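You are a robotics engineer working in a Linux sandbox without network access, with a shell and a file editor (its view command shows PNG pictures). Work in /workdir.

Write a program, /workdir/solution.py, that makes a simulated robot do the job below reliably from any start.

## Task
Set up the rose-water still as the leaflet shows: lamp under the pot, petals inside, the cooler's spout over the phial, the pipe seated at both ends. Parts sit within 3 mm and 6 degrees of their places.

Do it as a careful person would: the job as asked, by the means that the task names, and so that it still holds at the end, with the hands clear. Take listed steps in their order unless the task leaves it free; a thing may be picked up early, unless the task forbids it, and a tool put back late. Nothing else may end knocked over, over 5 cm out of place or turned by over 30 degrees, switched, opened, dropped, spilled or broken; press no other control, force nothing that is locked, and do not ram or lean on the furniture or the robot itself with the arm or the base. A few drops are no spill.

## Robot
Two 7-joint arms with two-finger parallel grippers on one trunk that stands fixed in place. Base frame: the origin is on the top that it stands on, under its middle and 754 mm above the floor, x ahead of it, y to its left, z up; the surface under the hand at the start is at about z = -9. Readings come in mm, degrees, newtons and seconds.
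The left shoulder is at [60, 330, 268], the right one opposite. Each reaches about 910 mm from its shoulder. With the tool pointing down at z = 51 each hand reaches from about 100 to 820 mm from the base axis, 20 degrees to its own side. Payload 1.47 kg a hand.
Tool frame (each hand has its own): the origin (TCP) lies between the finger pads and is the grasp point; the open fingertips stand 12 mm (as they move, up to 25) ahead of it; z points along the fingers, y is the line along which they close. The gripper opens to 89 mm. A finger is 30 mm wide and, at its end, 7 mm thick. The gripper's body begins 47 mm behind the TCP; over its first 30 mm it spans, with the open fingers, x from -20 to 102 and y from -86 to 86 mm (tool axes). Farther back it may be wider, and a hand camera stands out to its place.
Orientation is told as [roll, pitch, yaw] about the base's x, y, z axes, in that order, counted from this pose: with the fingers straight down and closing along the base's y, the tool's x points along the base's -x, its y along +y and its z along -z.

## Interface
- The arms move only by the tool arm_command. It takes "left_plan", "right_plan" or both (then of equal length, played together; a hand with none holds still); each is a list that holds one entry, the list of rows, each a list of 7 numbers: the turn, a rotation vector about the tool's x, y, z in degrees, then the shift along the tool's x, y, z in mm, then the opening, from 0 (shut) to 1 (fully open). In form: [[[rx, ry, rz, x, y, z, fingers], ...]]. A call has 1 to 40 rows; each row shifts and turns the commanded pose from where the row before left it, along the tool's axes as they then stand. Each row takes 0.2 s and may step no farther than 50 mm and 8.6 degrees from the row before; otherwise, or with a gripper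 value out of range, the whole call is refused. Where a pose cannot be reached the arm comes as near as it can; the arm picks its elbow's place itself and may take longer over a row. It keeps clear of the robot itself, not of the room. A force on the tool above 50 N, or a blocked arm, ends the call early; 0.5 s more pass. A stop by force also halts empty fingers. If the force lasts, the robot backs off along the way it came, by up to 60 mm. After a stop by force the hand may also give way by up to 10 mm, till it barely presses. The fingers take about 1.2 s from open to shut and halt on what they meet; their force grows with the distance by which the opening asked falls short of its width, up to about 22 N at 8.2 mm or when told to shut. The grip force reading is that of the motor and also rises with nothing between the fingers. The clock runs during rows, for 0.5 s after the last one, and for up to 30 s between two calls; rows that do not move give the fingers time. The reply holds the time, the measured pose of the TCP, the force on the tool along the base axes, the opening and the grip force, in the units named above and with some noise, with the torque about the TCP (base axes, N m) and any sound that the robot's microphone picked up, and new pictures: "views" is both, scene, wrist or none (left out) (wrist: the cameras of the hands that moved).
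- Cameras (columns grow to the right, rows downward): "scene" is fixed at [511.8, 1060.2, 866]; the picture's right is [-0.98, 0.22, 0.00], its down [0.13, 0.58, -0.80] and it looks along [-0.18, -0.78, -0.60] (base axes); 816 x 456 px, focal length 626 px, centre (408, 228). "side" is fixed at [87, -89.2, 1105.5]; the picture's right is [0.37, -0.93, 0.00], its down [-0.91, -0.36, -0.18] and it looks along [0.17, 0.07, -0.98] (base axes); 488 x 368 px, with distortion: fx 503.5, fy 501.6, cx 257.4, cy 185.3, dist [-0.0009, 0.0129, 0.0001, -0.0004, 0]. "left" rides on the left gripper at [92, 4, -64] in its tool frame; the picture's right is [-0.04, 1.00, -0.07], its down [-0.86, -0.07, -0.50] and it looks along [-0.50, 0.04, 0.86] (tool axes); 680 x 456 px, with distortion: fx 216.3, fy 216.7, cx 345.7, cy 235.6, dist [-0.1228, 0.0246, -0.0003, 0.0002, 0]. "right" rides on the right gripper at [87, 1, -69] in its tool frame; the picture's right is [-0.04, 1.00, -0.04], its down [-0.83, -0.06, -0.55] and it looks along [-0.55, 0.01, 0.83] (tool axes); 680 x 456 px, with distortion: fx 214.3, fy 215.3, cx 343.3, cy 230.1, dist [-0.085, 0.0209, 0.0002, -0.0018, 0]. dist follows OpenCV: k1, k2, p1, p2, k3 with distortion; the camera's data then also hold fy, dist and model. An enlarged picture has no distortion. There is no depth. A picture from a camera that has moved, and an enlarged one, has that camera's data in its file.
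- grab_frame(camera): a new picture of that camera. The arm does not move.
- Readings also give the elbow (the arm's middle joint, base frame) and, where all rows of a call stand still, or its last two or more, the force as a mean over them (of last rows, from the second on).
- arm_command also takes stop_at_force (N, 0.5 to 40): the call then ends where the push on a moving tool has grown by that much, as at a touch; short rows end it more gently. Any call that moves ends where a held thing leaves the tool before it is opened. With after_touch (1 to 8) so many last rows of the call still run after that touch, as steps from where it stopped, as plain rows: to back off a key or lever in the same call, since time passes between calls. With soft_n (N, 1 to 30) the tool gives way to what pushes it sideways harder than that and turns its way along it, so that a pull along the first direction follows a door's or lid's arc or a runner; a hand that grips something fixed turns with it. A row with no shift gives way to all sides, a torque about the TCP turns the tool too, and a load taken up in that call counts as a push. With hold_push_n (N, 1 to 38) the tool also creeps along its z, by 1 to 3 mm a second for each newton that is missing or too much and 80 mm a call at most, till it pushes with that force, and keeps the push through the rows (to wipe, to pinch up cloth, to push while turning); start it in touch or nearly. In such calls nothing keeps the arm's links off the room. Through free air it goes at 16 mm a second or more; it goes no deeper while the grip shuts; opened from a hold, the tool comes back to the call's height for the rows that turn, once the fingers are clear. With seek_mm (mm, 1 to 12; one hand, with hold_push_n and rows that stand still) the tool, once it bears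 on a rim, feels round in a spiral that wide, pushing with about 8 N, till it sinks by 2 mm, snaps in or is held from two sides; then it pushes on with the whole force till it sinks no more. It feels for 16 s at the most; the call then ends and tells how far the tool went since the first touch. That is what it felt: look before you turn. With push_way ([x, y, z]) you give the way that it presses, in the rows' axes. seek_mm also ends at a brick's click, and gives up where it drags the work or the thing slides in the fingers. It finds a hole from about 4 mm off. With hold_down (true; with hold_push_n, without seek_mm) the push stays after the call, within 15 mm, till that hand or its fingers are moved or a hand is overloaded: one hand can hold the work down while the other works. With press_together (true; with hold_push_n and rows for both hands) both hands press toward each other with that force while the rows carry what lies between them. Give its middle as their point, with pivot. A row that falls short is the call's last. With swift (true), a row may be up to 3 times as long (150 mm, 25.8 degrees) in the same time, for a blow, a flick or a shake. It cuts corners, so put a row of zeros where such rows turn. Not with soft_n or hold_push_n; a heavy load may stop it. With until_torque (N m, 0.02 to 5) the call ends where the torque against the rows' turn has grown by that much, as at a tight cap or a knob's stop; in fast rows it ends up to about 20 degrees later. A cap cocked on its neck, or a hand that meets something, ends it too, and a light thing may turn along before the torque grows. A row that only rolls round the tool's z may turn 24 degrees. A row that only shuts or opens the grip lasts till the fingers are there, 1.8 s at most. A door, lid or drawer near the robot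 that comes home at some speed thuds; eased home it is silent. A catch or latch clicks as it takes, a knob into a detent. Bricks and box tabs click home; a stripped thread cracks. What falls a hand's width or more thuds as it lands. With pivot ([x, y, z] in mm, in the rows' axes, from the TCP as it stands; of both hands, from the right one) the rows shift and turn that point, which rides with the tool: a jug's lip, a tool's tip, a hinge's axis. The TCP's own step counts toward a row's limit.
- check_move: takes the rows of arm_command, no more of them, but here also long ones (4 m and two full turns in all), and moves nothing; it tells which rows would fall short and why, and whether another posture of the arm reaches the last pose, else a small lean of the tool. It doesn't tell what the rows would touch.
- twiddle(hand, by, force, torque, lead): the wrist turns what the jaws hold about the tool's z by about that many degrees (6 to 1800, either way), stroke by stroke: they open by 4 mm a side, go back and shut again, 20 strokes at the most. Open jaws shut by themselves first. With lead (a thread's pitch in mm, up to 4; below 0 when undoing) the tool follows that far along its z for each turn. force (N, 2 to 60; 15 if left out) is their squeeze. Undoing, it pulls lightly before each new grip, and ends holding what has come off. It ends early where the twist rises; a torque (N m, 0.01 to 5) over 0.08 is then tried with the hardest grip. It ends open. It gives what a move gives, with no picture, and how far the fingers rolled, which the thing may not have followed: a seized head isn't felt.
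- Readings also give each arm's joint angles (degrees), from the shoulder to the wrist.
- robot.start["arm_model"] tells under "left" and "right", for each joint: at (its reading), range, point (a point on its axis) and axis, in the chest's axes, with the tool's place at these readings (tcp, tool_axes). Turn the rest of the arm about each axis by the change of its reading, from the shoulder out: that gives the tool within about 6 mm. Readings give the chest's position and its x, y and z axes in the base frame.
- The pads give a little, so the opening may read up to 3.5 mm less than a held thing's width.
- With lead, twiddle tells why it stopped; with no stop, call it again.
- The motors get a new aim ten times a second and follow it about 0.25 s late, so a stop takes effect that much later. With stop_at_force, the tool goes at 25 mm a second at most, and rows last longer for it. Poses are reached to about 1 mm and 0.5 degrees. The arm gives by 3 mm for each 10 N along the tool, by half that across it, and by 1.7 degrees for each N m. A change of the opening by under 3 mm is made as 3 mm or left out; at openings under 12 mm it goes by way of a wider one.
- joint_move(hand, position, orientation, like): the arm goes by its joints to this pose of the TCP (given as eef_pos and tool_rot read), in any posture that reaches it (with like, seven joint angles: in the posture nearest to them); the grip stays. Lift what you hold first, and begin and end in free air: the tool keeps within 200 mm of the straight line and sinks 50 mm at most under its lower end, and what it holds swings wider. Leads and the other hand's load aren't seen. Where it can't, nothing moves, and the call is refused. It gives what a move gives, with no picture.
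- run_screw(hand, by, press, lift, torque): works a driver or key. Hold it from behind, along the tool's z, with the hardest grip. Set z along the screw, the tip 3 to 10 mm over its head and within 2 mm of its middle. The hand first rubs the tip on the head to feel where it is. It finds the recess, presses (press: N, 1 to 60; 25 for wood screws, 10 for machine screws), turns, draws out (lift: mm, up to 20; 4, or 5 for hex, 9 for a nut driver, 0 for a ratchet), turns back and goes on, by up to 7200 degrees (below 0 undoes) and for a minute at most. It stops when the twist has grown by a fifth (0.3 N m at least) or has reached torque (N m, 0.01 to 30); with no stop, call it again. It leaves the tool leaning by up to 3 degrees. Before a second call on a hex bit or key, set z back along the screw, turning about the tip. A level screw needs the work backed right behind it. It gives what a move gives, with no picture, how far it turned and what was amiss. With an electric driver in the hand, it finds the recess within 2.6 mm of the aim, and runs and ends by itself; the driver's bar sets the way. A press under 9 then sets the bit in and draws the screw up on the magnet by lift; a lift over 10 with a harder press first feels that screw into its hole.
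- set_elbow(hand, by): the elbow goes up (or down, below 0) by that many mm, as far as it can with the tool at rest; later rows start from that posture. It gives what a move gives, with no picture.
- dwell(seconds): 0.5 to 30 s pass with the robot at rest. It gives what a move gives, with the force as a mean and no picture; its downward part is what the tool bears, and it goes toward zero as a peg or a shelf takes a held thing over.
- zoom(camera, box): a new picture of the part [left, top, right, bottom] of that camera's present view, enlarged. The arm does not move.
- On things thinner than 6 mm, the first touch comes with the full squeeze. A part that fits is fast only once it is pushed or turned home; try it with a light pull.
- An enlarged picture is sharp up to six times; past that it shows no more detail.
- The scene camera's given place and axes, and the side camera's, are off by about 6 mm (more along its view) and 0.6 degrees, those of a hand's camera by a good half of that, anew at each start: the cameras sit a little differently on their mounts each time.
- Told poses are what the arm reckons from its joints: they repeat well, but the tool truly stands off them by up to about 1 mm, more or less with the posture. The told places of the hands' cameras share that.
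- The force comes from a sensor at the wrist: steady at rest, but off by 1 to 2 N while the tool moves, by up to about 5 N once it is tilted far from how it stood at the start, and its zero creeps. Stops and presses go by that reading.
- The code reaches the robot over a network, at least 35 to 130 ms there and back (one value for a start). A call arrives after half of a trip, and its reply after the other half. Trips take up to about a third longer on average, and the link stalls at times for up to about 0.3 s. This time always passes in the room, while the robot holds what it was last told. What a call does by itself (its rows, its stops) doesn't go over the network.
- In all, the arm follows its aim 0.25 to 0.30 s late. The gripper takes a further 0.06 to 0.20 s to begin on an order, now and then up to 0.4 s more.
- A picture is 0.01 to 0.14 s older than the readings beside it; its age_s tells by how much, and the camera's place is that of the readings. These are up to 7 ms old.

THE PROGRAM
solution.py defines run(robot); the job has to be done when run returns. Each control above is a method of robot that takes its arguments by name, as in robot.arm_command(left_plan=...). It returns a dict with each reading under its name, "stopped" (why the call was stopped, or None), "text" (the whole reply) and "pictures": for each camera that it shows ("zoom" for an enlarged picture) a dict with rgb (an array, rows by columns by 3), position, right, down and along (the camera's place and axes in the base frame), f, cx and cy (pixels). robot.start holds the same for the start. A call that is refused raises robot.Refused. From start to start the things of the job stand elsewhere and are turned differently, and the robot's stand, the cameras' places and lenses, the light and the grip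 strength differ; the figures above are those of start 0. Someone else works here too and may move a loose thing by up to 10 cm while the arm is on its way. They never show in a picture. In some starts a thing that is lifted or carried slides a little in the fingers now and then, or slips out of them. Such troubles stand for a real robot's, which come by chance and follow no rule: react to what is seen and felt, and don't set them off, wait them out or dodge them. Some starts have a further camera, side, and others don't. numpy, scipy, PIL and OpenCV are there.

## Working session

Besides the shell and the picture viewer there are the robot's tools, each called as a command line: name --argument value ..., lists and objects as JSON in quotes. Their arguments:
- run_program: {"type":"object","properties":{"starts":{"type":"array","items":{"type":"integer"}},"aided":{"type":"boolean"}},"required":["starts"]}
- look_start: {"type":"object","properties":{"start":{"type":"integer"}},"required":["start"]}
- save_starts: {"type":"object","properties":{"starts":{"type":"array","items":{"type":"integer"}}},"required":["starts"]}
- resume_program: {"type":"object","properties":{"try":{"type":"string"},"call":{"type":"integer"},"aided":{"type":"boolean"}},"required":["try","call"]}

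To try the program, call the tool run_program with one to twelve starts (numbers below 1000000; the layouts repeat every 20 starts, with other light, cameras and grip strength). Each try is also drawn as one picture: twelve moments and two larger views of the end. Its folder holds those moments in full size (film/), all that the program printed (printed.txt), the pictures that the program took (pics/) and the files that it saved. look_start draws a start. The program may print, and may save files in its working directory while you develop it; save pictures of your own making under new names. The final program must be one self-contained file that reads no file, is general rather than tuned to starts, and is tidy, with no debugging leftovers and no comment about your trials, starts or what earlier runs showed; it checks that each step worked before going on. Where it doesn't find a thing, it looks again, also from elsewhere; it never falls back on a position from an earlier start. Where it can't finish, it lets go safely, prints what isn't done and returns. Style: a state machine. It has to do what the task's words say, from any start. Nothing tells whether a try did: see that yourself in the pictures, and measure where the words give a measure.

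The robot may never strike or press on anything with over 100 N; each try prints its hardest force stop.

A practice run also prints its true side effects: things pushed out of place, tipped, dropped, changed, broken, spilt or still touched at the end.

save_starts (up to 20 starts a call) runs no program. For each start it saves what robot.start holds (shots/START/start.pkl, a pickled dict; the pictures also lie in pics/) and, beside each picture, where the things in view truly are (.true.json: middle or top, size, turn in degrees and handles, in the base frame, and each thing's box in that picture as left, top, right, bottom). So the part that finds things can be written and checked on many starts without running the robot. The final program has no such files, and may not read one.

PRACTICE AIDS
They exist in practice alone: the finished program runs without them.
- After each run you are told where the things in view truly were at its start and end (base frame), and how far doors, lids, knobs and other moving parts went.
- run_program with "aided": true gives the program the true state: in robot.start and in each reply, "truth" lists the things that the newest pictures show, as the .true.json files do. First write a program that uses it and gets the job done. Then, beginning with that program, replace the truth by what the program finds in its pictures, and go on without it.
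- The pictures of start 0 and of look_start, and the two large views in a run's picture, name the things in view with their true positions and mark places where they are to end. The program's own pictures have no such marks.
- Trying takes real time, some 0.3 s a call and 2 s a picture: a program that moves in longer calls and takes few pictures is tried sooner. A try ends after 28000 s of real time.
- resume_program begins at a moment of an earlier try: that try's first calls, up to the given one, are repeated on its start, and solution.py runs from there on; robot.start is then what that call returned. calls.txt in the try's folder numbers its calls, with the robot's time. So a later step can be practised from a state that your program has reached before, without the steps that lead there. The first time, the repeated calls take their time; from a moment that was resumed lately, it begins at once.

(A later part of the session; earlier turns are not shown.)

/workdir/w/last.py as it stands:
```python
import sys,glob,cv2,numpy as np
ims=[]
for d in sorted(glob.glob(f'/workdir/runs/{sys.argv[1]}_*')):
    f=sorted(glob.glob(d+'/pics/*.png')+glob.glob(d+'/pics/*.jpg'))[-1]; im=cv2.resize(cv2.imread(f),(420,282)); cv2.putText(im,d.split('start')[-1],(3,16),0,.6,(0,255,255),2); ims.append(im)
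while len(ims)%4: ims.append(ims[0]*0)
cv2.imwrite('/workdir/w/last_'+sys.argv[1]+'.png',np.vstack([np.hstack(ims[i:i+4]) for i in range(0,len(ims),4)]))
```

run_program --starts '[824512,91733,367054,548296,720484,163902,479623,935145,256766,608387,14528,881970]'

```text
start 824512: the program ran to its end; ended at 524 s after 373 calls; force stops 0; side effects: none; picture: runs/068_start824512/film.png
truly, at the start (base frame, mm): still stand middle [255.0, -40.0, 43.0], turned -92.0 degrees; spirit lamp middle [175.0, 280.0, 25.0], turned 151.0 degrees; blue phial middle [249.0, -403.0, 37.0], turned -56.0 degrees; copper still pot middle [368.0, 361.0, 55.0], turned 127.0 degrees; petal basket middle [262.0, 261.0, 38.0], turned -108.0 degrees; onion dome middle [326.0, 255.0, 39.0], turned 85.0 degrees; coil cooler middle [317.0, -244.0, 61.0], turned 173.0 degrees; swan-neck pipe middle [417.0, -282.0, 40.0], turned -81.0 degrees; still leaflet middle [591.0, 55.0, 125.0], turned -82.0 degrees; pipe board middle [334.0, -295.0, 16.0], turned -81.0 degrees; pot board middle [307.0, 299.0, 3.0], turned -83.0 degrees; small yellow t-shirt middle [563.0, 395.0, 31.0], its own corners (two of the hem, then the upper outer ends) [[642.0, 406.0, 1.0], [571.0, 392.0, 1.0], [507.0, 490.0, 0.0], [624.0, 323.0, 0.0]], the middle of its top edge [478.0, 411.0, 4.0], 20% lying open
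truly, at the end (base frame, mm): still stand middle [255.0, -40.0, 43.0], turned -92.0 degrees; spirit lamp middle [258.0, 38.0, 34.0], turned 149.0 degrees; blue phial middle [252.0, -143.0, 46.0], turned 47.0 degrees; copper still pot middle [257.0, 39.0, 103.0], turned 64.0 degrees; petal basket middle [258.0, 39.0, 139.0], turned -140.0 degrees; onion dome middle [258.0, 39.0, 172.0], turned 53.0 degrees; coil cooler middle [253.0, -102.0, 135.0], turned -92.0 degrees; swan-neck pipe middle [256.0, -23.0, 210.0], turned -92.0 degrees
The still is set up.

start 91733: the program ran to its end; ended at 580 s after 401 calls; force stops 0; side effects: none; picture: runs/068_start91733/film.png
truly, at the start (base frame, mm): still stand middle [243.0, -17.0, 41.0], turned -118.0 degrees; spirit lamp middle [186.0, 346.0, 21.0], turned -32.0 degrees; blue phial middle [286.0, -433.0, 34.0], turned -60.0 degrees; copper still pot middle [325.0, 325.0, 53.0], turned -51.0 degrees; petal basket middle [212.0, 161.0, 30.0], turned -144.0 degrees; onion dome middle [300.0, 225.0, 35.0], turned -7.0 degrees; coil cooler middle [330.0, -249.0, 59.0], turned 37.0 degrees; swan-neck pipe middle [432.0, -307.0, 37.0], turned -79.0 degrees; still leaflet middle [591.0, 15.0, 127.0], turned -81.0 degrees; pipe board middle [347.0, -324.0, 12.0], turned -79.0 degrees
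truly, at the end (base frame, mm): still stand middle [243.0, -17.0, 41.0], turned -118.0 degrees; spirit lamp middle [281.0, 55.0, 31.0], turned -136.0 degrees; blue phial middle [192.0, -112.0, 43.0], turned 17.0 degrees; copper still pot middle [281.0, 55.0, 103.0], turned -94.0 degrees; petal basket middle [280.0, 56.0, 140.0], turned -95.0 degrees; onion dome middle [280.0, 56.0, 174.0], turned -21.0 degrees; coil cooler middle [212.0, -75.0, 136.0], turned -118.0 degrees; swan-neck pipe middle [250.0, -1.0, 213.0], turned -118.0 degrees
pipe: it does not seem to sit in its place
The still is set up.

start 367054: the program ran to its end; ended at 815 s after 600 calls; force stops 0; side effects: none; picture: runs/068_start367054/film.png
truly, at the start (base frame, mm): still stand middle [251.0, 82.0, 43.0], turned 81.0 degrees; spirit lamp middle [207.0, 477.0, 26.0], turned 50.0 degrees; blue phial middle [256.0, -277.0, 37.0], turned 49.0 degrees; copper still pot middle [329.0, 455.0, 56.0], turned 103.0 degrees; petal basket middle [181.0, 312.0, 38.0], turned 26.0 degrees; onion dome middle [282.0, 343.0, 39.0], turned 47.0 degrees; coil cooler middle [372.0, -128.0, 61.0], turned -13.0 degrees; swan-neck pipe middle [441.0, -210.0, 40.0], turned -80.0 degrees; still leaflet middle [587.0, 127.0, 130.0], turned -82.0 degrees; pipe board middle [358.0, -225.0, 16.0], turned -80.0 degrees; pot board middle [280.0, 383.0, 3.0], turned -84.0 degrees; small yellow t-shirt middle [534.0, 482.0, 31.0], its own corners (two of the hem, then the upper outer ends) [[612.0, 495.0, 0.0], [541.0, 479.0, 0.0], [474.0, 574.0, 0.0], [597.0, 411.0, 0.0]], the middle of its top edge [448.0, 495.0, 4.0], 20% lying open
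truly, at the end (base frame, mm): still stand middle [251.0, 82.0, 43.0], turned 81.0 degrees; spirit lamp middle [239.0, 4.0, 34.0], turned -18.0 degrees; blue phial middle [268.0, 185.0, 46.0], turned 114.0 degrees; copper still pot middle [238.0, 4.0, 104.0], turned 79.0 degrees; petal basket middle [239.0, 3.0, 140.0], turned -71.0 degrees; onion dome middle [239.0, 3.0, 173.0], turned -21.0 degrees; coil cooler middle [262.0, 145.0, 136.0], turned 81.0 degrees; swan-neck pipe middle [249.0, 65.0, 211.0], turned 81.0 degrees
pot: it does not seem to sit in its place
pot: it does not seem to sit in its place
basket: no longer where last seen: basket
pipe: it does not seem to sit in its place
The still is set up.

start 548296: the program ran to its end; ended at 571 s after 382 calls; force stops 0; side effects: none; picture: runs/068_start548296/film.png
truly, at the start (base frame, mm): still stand middle [297.0, 35.0, 42.0], turned 4.0 degrees; spirit lamp middle [141.0, 425.0, 20.0], turned 158.0 degrees; blue phial middle [302.0, -337.0, 35.0], turned -31.0 degrees; copper still pot middle [320.0, 441.0, 54.0], turned 76.0 degrees; petal basket middle [273.0, 322.0, 36.0], turned -34.0 degrees; onion dome middle [344.0, 216.0, 37.0], turned -146.0 degrees; coil cooler middle [357.0, -172.0, 61.0], turned 45.0 degrees; swan-neck pipe middle [457.0, -272.0, 38.0], turned -80.0 degrees; still leaflet middle [596.0, 53.0, 119.0], turned -86.0 degrees; pipe board middle [371.0, -287.0, 14.0], turned -80.0 degrees; pot board middle [304.0, 327.0, 0.0], turned -85.0 degrees; small yellow t-shirt middle [556.0, 409.0, 28.0], its own corners (two of the hem, then the upper outer ends) [[634.0, 420.0, -2.0], [563.0, 406.0, -2.0], [499.0, 503.0, -3.0], [617.0, 337.0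, -3.0]], the middle of its top edge [471.0, 425.0, 1.0], 20% lying open
truly, at the end (base frame, mm): still stand middle [297.0, 35.0, 42.0], turned 4.0 degrees; spirit lamp middle [214.0, 28.0, 32.0], turned 42.0 degrees; blue phial middle [404.0, 42.0, 45.0], turned -12.0 degrees; copper still pot middle [215.0, 29.0, 105.0], turned -10.0 degrees; petal basket middle [214.0, 29.0, 142.0], turned -90.0 degrees; onion dome middle [215.0, 28.0, 176.0], turned 172.0 degrees; coil cooler middle [363.0, 39.0, 138.0], turned 4.0 degrees; swan-neck pipe middle [280.0, 32.0, 216.0], turned 4.0 degrees
pipe: it does not seem to sit in its place
The still is set up.

start 720484: the program ran to its end; ended at 769 s after 583 calls; force stops 0; side effects: none; picture: runs/068_start720484/film.png
truly, at the start (base frame, mm): still stand middle [327.0, 74.0, 39.0], turned 161.0 degrees; spirit lamp middle [262.0, 478.0, 20.0], turned -94.0 degrees; blue phial middle [189.0, -321.0, 24.0], turned 85.0 degrees; copper still pot middle [451.0, 488.0, 51.0], turned -117.0 degrees; petal basket middle [314.0, 382.0, 33.0], turned 59.0 degrees; onion dome middle [340.0, 288.0, 34.0], turned -65.0 degrees; coil cooler middle [316.0, -150.0, 57.0], turned -171.0 degrees; swan-neck pipe middle [423.0, -211.0, 35.0], turned -88.0 degrees; pipe board middle [338.0, -213.0, 11.0], turned -88.0 degrees; still leaflet middle [617.0, 66.0, 125.0], turned -93.0 degrees; pot board middle [352.0, 389.0, -3.0], turned -91.0 degrees; small yellow t-shirt middle [622.0, 452.0, 25.0], its own corners (two of the hem, then the upper outer ends) [[702.0, 454.0, -5.0], [629.0, 448.0, -5.0], [577.0, 552.0, -6.0], [675.0, 373.0, -6.0]], the middle of its top edge [540.0, 477.0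, -2.0], 20% lying open
truly, at the end (base frame, mm): still stand middle [327.0, 74.0, 39.0], turned 161.0 degrees; spirit lamp middle [404.0, 48.0, 29.0], turned 165.0 degrees; blue phial middle [225.0, 108.0, 41.0], turned -35.0 degrees; copper still pot middle [404.0, 49.0, 101.0], turned -165.0 degrees; petal basket middle [404.0, 48.0, 138.0], turned 13.0 degrees; onion dome middle [404.0, 48.0, 171.0], turned -99.0 degrees; coil cooler middle [265.0, 96.0, 133.0], turned 160.0 degrees; swan-neck pipe middle [342.0, 69.0, 210.0], turned 161.0 degrees
lamp: the carry was stopped in row 12 (left hand): the held thing left the tool; the commanded pose is now the measured one
phial: the move was stopped in row 6 (right hand): the held thing left the tool; the commanded pose is now the measured one
pot: no longer where last seen: basket
The still is set up.

start 163902: the program ran to its end; ended at 603 s after 401 calls; force stops 0; side effects: none; picture: runs/068_start163902/film.png
truly, at the start (base frame, mm): still stand middle [278.0, -35.0, 41.0], turned -174.0 degrees; spirit lamp middle [183.0, 429.0, 22.0], turned 109.0 degrees; blue phial middle [226.0, -277.0, 34.0], turned 113.0 degrees; copper still pot middle [308.0, 490.0, 49.0], turned 12.0 degrees; petal basket middle [234.0, 340.0, 35.0], turned 40.0 degrees; onion dome middle [322.0, 352.0, 36.0], turned -110.0 degrees; coil cooler middle [347.0, -149.0, 59.0], turned 106.0 degrees; swan-neck pipe middle [429.0, -221.0, 37.0], turned -87.0 degrees; pipe board middle [345.0, -226.0, 13.0], turned -87.0 degrees; still leaflet middle [583.0, 85.0, 119.0], turned -89.0 degrees; pot board middle [291.0, 351.0, 0.0], turned -86.0 degrees
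truly, at the end (base frame, mm): still stand middle [278.0, -35.0, 41.0], turned -174.0 degrees; spirit lamp middle [358.0, -27.0, 32.0], turned 21.0 degrees; blue phial middle [173.0, -45.0, 44.0], turned 135.0 degrees; copper still pot middle [357.0, -27.0, 102.0], turned -147.0 degrees; petal basket middle [358.0, -28.0, 139.0], turned -15.0 degrees; onion dome middle [358.0, -28.0, 171.0], turned 153.0 degrees; coil cooler middle [214.0, -40.0, 134.0], turned -175.0 degrees; swan-neck pipe middle [294.0, -34.0, 210.0], turned -175.0 degrees
lamp: the carry was stopped in row 12 (left hand): the held thing left the tool; the commanded pose is now the measured one
The still is set up.

start 479623: the program ran to its end; ended at 537 s after 374 calls; force stops 0; side effects: none; picture: runs/068_start479623/film.png
truly, at the start (base frame, mm): still stand middle [236.0, 65.0, 40.0], turned 166.0 degrees; spirit lamp middle [272.0, 514.0, 21.0], turned 85.0 degrees; blue phial middle [303.0, -277.0, 34.0], turned -158.0 degrees; copper still pot middle [379.0, 545.0, 50.0], turned -99.0 degrees; petal basket middle [293.0, 316.0, 35.0], turned -156.0 degrees; onion dome middle [342.0, 335.0, 36.0], turned -131.0 degrees; coil cooler middle [330.0, -179.0, 59.0], turned -65.0 degrees; swan-neck pipe middle [414.0, -182.0, 37.0], turned -84.0 degrees; still leaflet middle [587.0, 92.0, 121.0], turned -93.0 degrees; pipe board middle [327.0, -191.0, 12.0], turned -84.0 degrees; pot board middle [304.0, 420.0, -2.0], turned -91.0 degrees; small yellow t-shirt middle [568.0, 498.0, 26.0], its own corners (two of the hem, then the upper outer ends) [[646.0, 506.0, -5.0], [575.0, 495.0, -5.0], [514.0, 595.0, -5.0], [626.0, 424.0, -5.0]], the middle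 of its top edge [483.0, 517.0, -1.0], 20% lying open
truly, at the end (base frame, mm): still stand middle [236.0, 65.0, 40.0], turned 166.0 degrees; spirit lamp middle [316.0, 46.0, 31.0], turned -34.0 degrees; blue phial middle [130.0, 92.0, 43.0], turned 173.0 degrees; copper still pot middle [316.0, 46.0, 104.0], turned 128.0 degrees; petal basket middle [317.0, 45.0, 142.0], turned 160.0 degrees; onion dome middle [316.0, 45.0, 176.0], turned 171.0 degrees; coil cooler middle [170.0, 82.0, 138.0], turned 166.0 degrees; swan-neck pipe middle [251.0, 61.0, 216.0], turned 166.0 degrees
The still is set up.

start 935145: the program ran to its end; ended at 552 s after 368 calls; force stops 0; side effects: none; picture: runs/068_start935145/film.png
truly, at the start (base frame, mm): still stand middle [321.0, 4.0, 37.0], turned 156.0 degrees; spirit lamp middle [219.0, 417.0, 19.0], turned -142.0 degrees; blue phial middle [303.0, -307.0, 31.0], turned 60.0 degrees; copper still pot middle [440.0, 415.0, 50.0], turned 90.0 degrees; petal basket middle [246.0, 295.0, 32.0], turned -144.0 degrees; onion dome middle [362.0, 282.0, 33.0], turned -11.0 degrees; coil cooler middle [332.0, -204.0, 56.0], turned -26.0 degrees; swan-neck pipe middle [398.0, -238.0, 34.0], turned -98.0 degrees; still leaflet middle [613.0, 38.0, 116.0], turned -90.0 degrees; pipe board middle [314.0, -226.0, 10.0], turned -98.0 degrees; pot board middle [361.0, 378.0, -3.0], turned -96.0 degrees; small yellow t-shirt middle [622.0, 441.0, 25.0], its own corners (two of the hem, then the upper outer ends) [[701.0, 440.0, -6.0], [628.0, 437.0, -6.0], [579.0, 542.0, -6.0], [671.0, 360.0, -6.0]], the middle of its top edge [539.0, 469.0, -2.0], 20% lying open
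truly, at the end (base frame, mm): still stand middle [321.0, 4.0, 37.0], turned 156.0 degrees; spirit lamp middle [395.0, -29.0, 28.0], turned 148.0 degrees; blue phial middle [226.0, 48.0, 40.0], turned 35.0 degrees; copper still pot middle [394.0, -29.0, 99.0], turned 50.0 degrees; petal basket middle [395.0, -30.0, 135.0], turned 176.0 degrees; onion dome middle [394.0, -29.0, 168.0], turned -51.0 degrees; coil cooler middle [263.0, 31.0, 131.0], turned 156.0 degrees; swan-neck pipe middle [336.0, -2.0, 207.0], turned 155.0 degrees
The still is set up.

start 256766: the program ran to its end; ended at 642 s after 430 calls; force stops 0; side effects: none; picture: runs/068_start256766/film.png
truly, at the start (base frame, mm): still stand middle [214.0, 130.0, 42.0], turned 89.0 degrees; spirit lamp middle [213.0, 504.0, 24.0], turned 81.0 degrees; blue phial middle [215.0, -335.0, 15.0], turned 180.0 degrees; copper still pot middle [372.0, 531.0, 55.0], turned 156.0 degrees; petal basket middle [210.0, 386.0, 37.0], turned 96.0 degrees; onion dome middle [303.0, 345.0, 38.0], turned 110.0 degrees; coil cooler middle [284.0, -96.0, 62.0], turned 157.0 degrees; swan-neck pipe middle [406.0, -160.0, 39.0], turned -83.0 degrees; pipe board middle [319.0, -170.0, 14.0], turned -83.0 degrees; pot board middle [275.0, 436.0, 0.0], turned -79.0 degrees; still leaflet middle [588.0, 203.0, 121.0], turned -86.0 degrees; small yellow t-shirt middle [541.0, 519.0, 28.0], its own corners (two of the hem, then the upper outer ends) [[620.0, 529.0, -3.0], [548.0, 516.0, -3.0], [485.0, 614.0, -3.0], [601.0, 446.0, -3.0]], the middle of its top edge [456.0, 535.0, 1.0], 20% lying open
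truly, at the end (base frame, mm): still stand middle [214.0, 130.0, 42.0], turned 89.0 degrees; spirit lamp middle [214.0, 47.0, 33.0], turned -39.0 degrees; blue phial middle [216.0, 239.0, 45.0], turned 17.0 degrees; copper still pot middle [214.0, 47.0, 106.0], turned 65.0 degrees; petal basket middle [214.0, 46.0, 144.0], turned 20.0 degrees; onion dome middle [214.0, 46.0, 178.0], turned 49.0 degrees; coil cooler middle [215.0, 196.0, 140.0], turned 89.0 degrees; swan-neck pipe middle [215.0, 113.0, 219.0], turned 89.0 degrees
pipe: it does not seem to sit in its place
The still is set up.

start 608387: the program ran to its end; ended at 533 s after 367 calls; force stops 0; side effects: none; picture: runs/068_start608387/film.png
truly, at the start (base frame, mm): still stand middle [291.0, 122.0, 43.0], turned -143.0 degrees; spirit lamp middle [264.0, 516.0, 25.0], turned 141.0 degrees; blue phial middle [204.0, -261.0, 37.0], turned 165.0 degrees; copper still pot middle [415.0, 451.0, 56.0], turned 2.0 degrees; petal basket middle [216.0, 330.0, 38.0], turned 44.0 degrees; onion dome middle [264.0, 430.0, 39.0], turned 30.0 degrees; coil cooler middle [326.0, -130.0, 61.0], turned 65.0 degrees; swan-neck pipe middle [406.0, -190.0, 40.0], turned -92.0 degrees; pipe board middle [322.0, -187.0, 16.0], turned -92.0 degrees; still leaflet middle [586.0, 171.0, 123.0], turned -90.0 degrees; pot board middle [325.0, 421.0, 3.0], turned -92.0 degrees
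truly, at the end (base frame, mm): still stand middle [291.0, 122.0, 43.0], turned -143.0 degrees; spirit lamp middle [355.0, 169.0, 34.0], turned 73.0 degrees; blue phial middle [208.0, 59.0, 46.0], turned -158.0 degrees; copper still pot middle [355.0, 169.0, 104.0], turned -52.0 degrees; petal basket middle [356.0, 169.0, 141.0], turned 20.0 degrees; onion dome middle [355.0, 169.0, 174.0], turned -23.0 degrees; coil cooler middle [240.0, 83.0, 137.0], turned -144.0 degrees; swan-neck pipe middle [305.0, 131.0, 212.0], turned -143.0 degrees
The still is set up.

start 14528: the program ran to its end; ended at 615 s after 406 calls; force stops 0; side effects: none; picture: runs/068_start14528/film.png
truly, at the start (base frame, mm): still stand middle [272.0, 41.0, 46.0], turned -128.0 degrees; spirit lamp middle [231.0, 412.0, 28.0], turned 128.0 degrees; blue phial middle [242.0, -404.0, 32.0], turned 121.0 degrees; copper still pot middle [352.0, 401.0, 59.0], turned -152.0 degrees; petal basket middle [248.0, 310.0, 41.0], turned -145.0 degrees; onion dome middle [341.0, 265.0, 42.0], turned 88.0 degrees; coil cooler middle [277.0, -225.0, 65.0], turned 114.0 degrees; swan-neck pipe middle [358.0, -250.0, 42.0], turned -89.0 degrees; still leaflet middle [572.0, 64.0, 132.0], turned -95.0 degrees; pipe board middle [271.0, -252.0, 18.0], turned -89.0 degrees
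truly, at the end (base frame, mm): still stand middle [272.0, 41.0, 46.0], turned -128.0 degrees; spirit lamp middle [323.0, 105.0, 36.0], turned 84.0 degrees; blue phial middle [205.0, -43.0, 49.0], turned -151.0 degrees; copper still pot middle [323.0, 106.0, 109.0], turned 155.0 degrees; petal basket middle [324.0, 105.0, 147.0], turned 177.0 degrees; onion dome middle [324.0, 105.0, 181.0], turned 66.0 degrees; coil cooler middle [232.0, -10.0, 142.0], turned -129.0 degrees; swan-neck pipe middle [284.0, 54.0, 221.0], turned -128.0 degrees
lamp: no longer where last seen: lamp
The still is set up.

start 881970: the program ran to its end; ended at 592 s after 421 calls; force stops 0; side effects: none; picture: runs/068_start881970/film.png
truly, at the start (base frame, mm): still stand middle [362.0, 17.0, 44.0], turned 106.0 degrees; spirit lamp middle [259.0, 412.0, 26.0], turned 52.0 degrees; blue phial middle [202.0, -344.0, 37.0], turned 176.0 degrees; copper still pot middle [407.0, 404.0, 56.0], turned -80.0 degrees; petal basket middle [242.0, 301.0, 38.0], turned 76.0 degrees; onion dome middle [359.0, 282.0, 39.0], turned 106.0 degrees; coil cooler middle [284.0, -204.0, 62.0], turned -87.0 degrees; swan-neck pipe middle [382.0, -277.0, 40.0], turned -92.0 degrees; pipe board middle [297.0, -274.0, 16.0], turned -92.0 degrees; still leaflet middle [584.0, -30.0, 124.0], turned -96.0 degrees; pot board middle [342.0, 337.0, 3.0], turned -97.0 degrees
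truly, at the end (base frame, mm): still stand middle [362.0, 17.0, 44.0], turned 106.0 degrees; spirit lamp middle [384.0, -60.0, 34.0], turned -22.0 degrees; blue phial middle [333.0, 118.0, 47.0], turned -63.0 degrees; copper still pot middle [384.0, -60.0, 105.0], turned -124.0 degrees; petal basket middle [384.0, -61.0, 141.0], turned 32.0 degrees; onion dome middle [384.0, -60.0, 174.0], turned 46.0 degrees; coil cooler middle [344.0, 79.0, 137.0], turned 107.0 degrees; swan-neck pipe middle [367.0, 1.0, 213.0], turned 106.0 degrees
pot: it does not seem to sit in its place
The still is set up.
```

```bash
cd /workdir && cmp solution.py w/final_v6.py && echo same && python3 w/ends.py <<'EOF'
824512 255 -40 43 -92; 258 38 34; 252 -143 46; 257 39 103; 258 39 139; 258 39 172; 253 -102 135; 256 -23 210; -92 -92
91733 243 -17 41 -118; 281 55 31; 192 -112 43; 281 55 103; 280 56 140; 280 56 174; 212 -75 136; 250 -1 213; -118 -118
367054 251 82 43 81; 239 4 34; 268 185 46; 238 4 104; 239 3 140; 239 3 173; 262 145 136; 249 65 211; 81 81
548296 297 35 42 4; 214 28 32; 404 42 45; 215 29 105; 214 29 142; 215 28 176; 363 39 138; 280 32 216; 4 4
720484 327 74 39 161; 404 48 29; 225 108 41; 404 49 101; 404 48 138; 404 48 171; 265 96 133; 342 69 210; 160 161
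163902 278 -35 41 -174; 358 -27 32; 173 -45 44; 357 -27 102; 358 -28 139; 358 -28 171; 214 -40 134; 294 -34 210; -175 -175
479623 236 65 40 166; 316 46 31; 130 92 43; 316 46 104; 317 45 142; 316 45 176; 170 82 138; 251 61 216; 166 166
935145 321 4 37 156; 395 -29 28; 226 48 40; 394 -29 99; 395 -30 135; 394 -29 168; 263 31 131; 336 -2 207; 156 155
256766 214 130 42 89; 214 47 33; 216 239 45; 214 47 106; 214 46 144; 214 46 178; 215 196 140; 215 113 219; 89 89
608387 291 122 43 -143; 355 169 34; 208 59 46; 355 169 104; 356 169 141; 355 169 174; 240 83 137; 305 131 212; -144 -143
14528 272 41 46 -128; 323 105 36; 205 -43 49; 323 106 109; 324 105 147; 324 105 181; 232 -10 142; 284 54 221; -129 -128
881970 362 17 44 106; 384 -60 34; 333 118 47; 384 -60 105; 384 -61 141; 384 -60 174; 344 79 137; 367 1 213; 107 106
EOF
python3 w/last.py 068; cat w/ends.py
```

```text
same
824512 s=0.923 lamp:0.9 phial:1.0 pot:1.0 basket:0.8 dome:1.7 cooler:1.3 pipe:1.2 yaw 0.0 0.0 OK
91733 s=0.957 lamp:0.3 phial:0.9 pot:0.4 basket:1.7 dome:1.9 cooler:0.3 pipe:1.5 yaw 0.0 0.0 OK
367054 s=0.933 lamp:1.0 phial:1.0 pot:1.1 basket:0.9 dome:1.4 cooler:1.1 pipe:1.0 yaw 0.0 0.0 OK
548296 s=0.967 lamp:1.6 phial:1.3 pot:0.7 basket:1.1 dome:1.4 cooler:0.6 pipe:1.8 yaw 0.0 0.0 OK
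720484 s=0.953 lamp:0.5 phial:1.3 pot:1.5 basket:0.6 dome:0.7 cooler:1.0 pipe:1.1 yaw 1.0 0.0 OK
163902 s=0.940 lamp:1.1 phial:1.2 pot:0.7 basket:1.6 dome:1.5 cooler:1.8 pipe:0.8 yaw 1.0 1.0 OK
479623 s=0.977 lamp:1.7 phial:0.8 pot:1.6 basket:1.0 dome:1.3 cooler:1.7 pipe:1.6 yaw 0.0 0.0 OK
935145 s=0.940 lamp:1.4 phial:1.8 pot:1.5 basket:1.9 dome:1.4 cooler:1.3 pipe:1.1 yaw 0.0 1.0 OK
256766 s=0.977 lamp:1.9 phial:0.7 pot:1.8 basket:2.0 dome:2.1 cooler:1.4 pipe:1.8 yaw 0.0 0.0 OK
608387 s=0.937 lamp:1.3 phial:1.0 pot:1.2 basket:2.0 dome:2.0 cooler:1.1 pipe:1.3 yaw 1.0 0.0 OK
14528 s=0.970 lamp:1.0 phial:1.7 pot:0.5 basket:1.7 dome:1.9 cooler:1.7 pipe:1.6 yaw 1.0 0.0 OK
881970 s=0.937 lamp:0.5 phial:0.7 pot:0.8 basket:1.5 dome:0.9 cooler:0.5 pipe:0.7 yaw 1.0 0.0 OK
import sys,json,glob,numpy as np
G=dict(lamp=(-85,37.5),phial=(112,50.5),pot=(-85,112.5),basket=(-85,151.5),dome=(-85,186),cooler=(68.5,147.3),pipe=(-17.5,228))
def scale(l):
    for f in glob.glob(f'/workdir/shots/{l}/**/*.true.json',recursive=True):
        d=json.load(open(f))
        for t in (d['things'] if isinstance(d,dict) else d):
            if t['name']=='still stand': return max(t['size'])/300
for line in sys.stdin:
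    v=[float(x) for x in line.replace(';',' ').split()]
    if not v: continue
    n=int(v[0]); s=scale(n%20); st=np.array(v[1:4]); yaw=v[4]; P=np.array(v[5:26]).reshape(7,3); cy,py=v[26:28]
    a=np.radians(-yaw); R=np.array([[np.cos(a),-np.sin(a),0],[np.sin(a),np.cos(a),0],[0,0,1]])
    e=[np.linalg.norm(R@(p-st)-np.array([x,0,z-48])*s) for p,(x,z) in zip(P,G.values())]
    w=lambda d:abs((d+180)%360-180)
    print(n,f's={s:.3f}',' '.join(f'{k}:{x:.1f}' for k,x in zip(G,e)),'yaw',w(cy-yaw),w(py-yaw),'OK' if max(e)<3 and max(w(cy-yaw),w(py-yaw))<6 else 'BAD')
```

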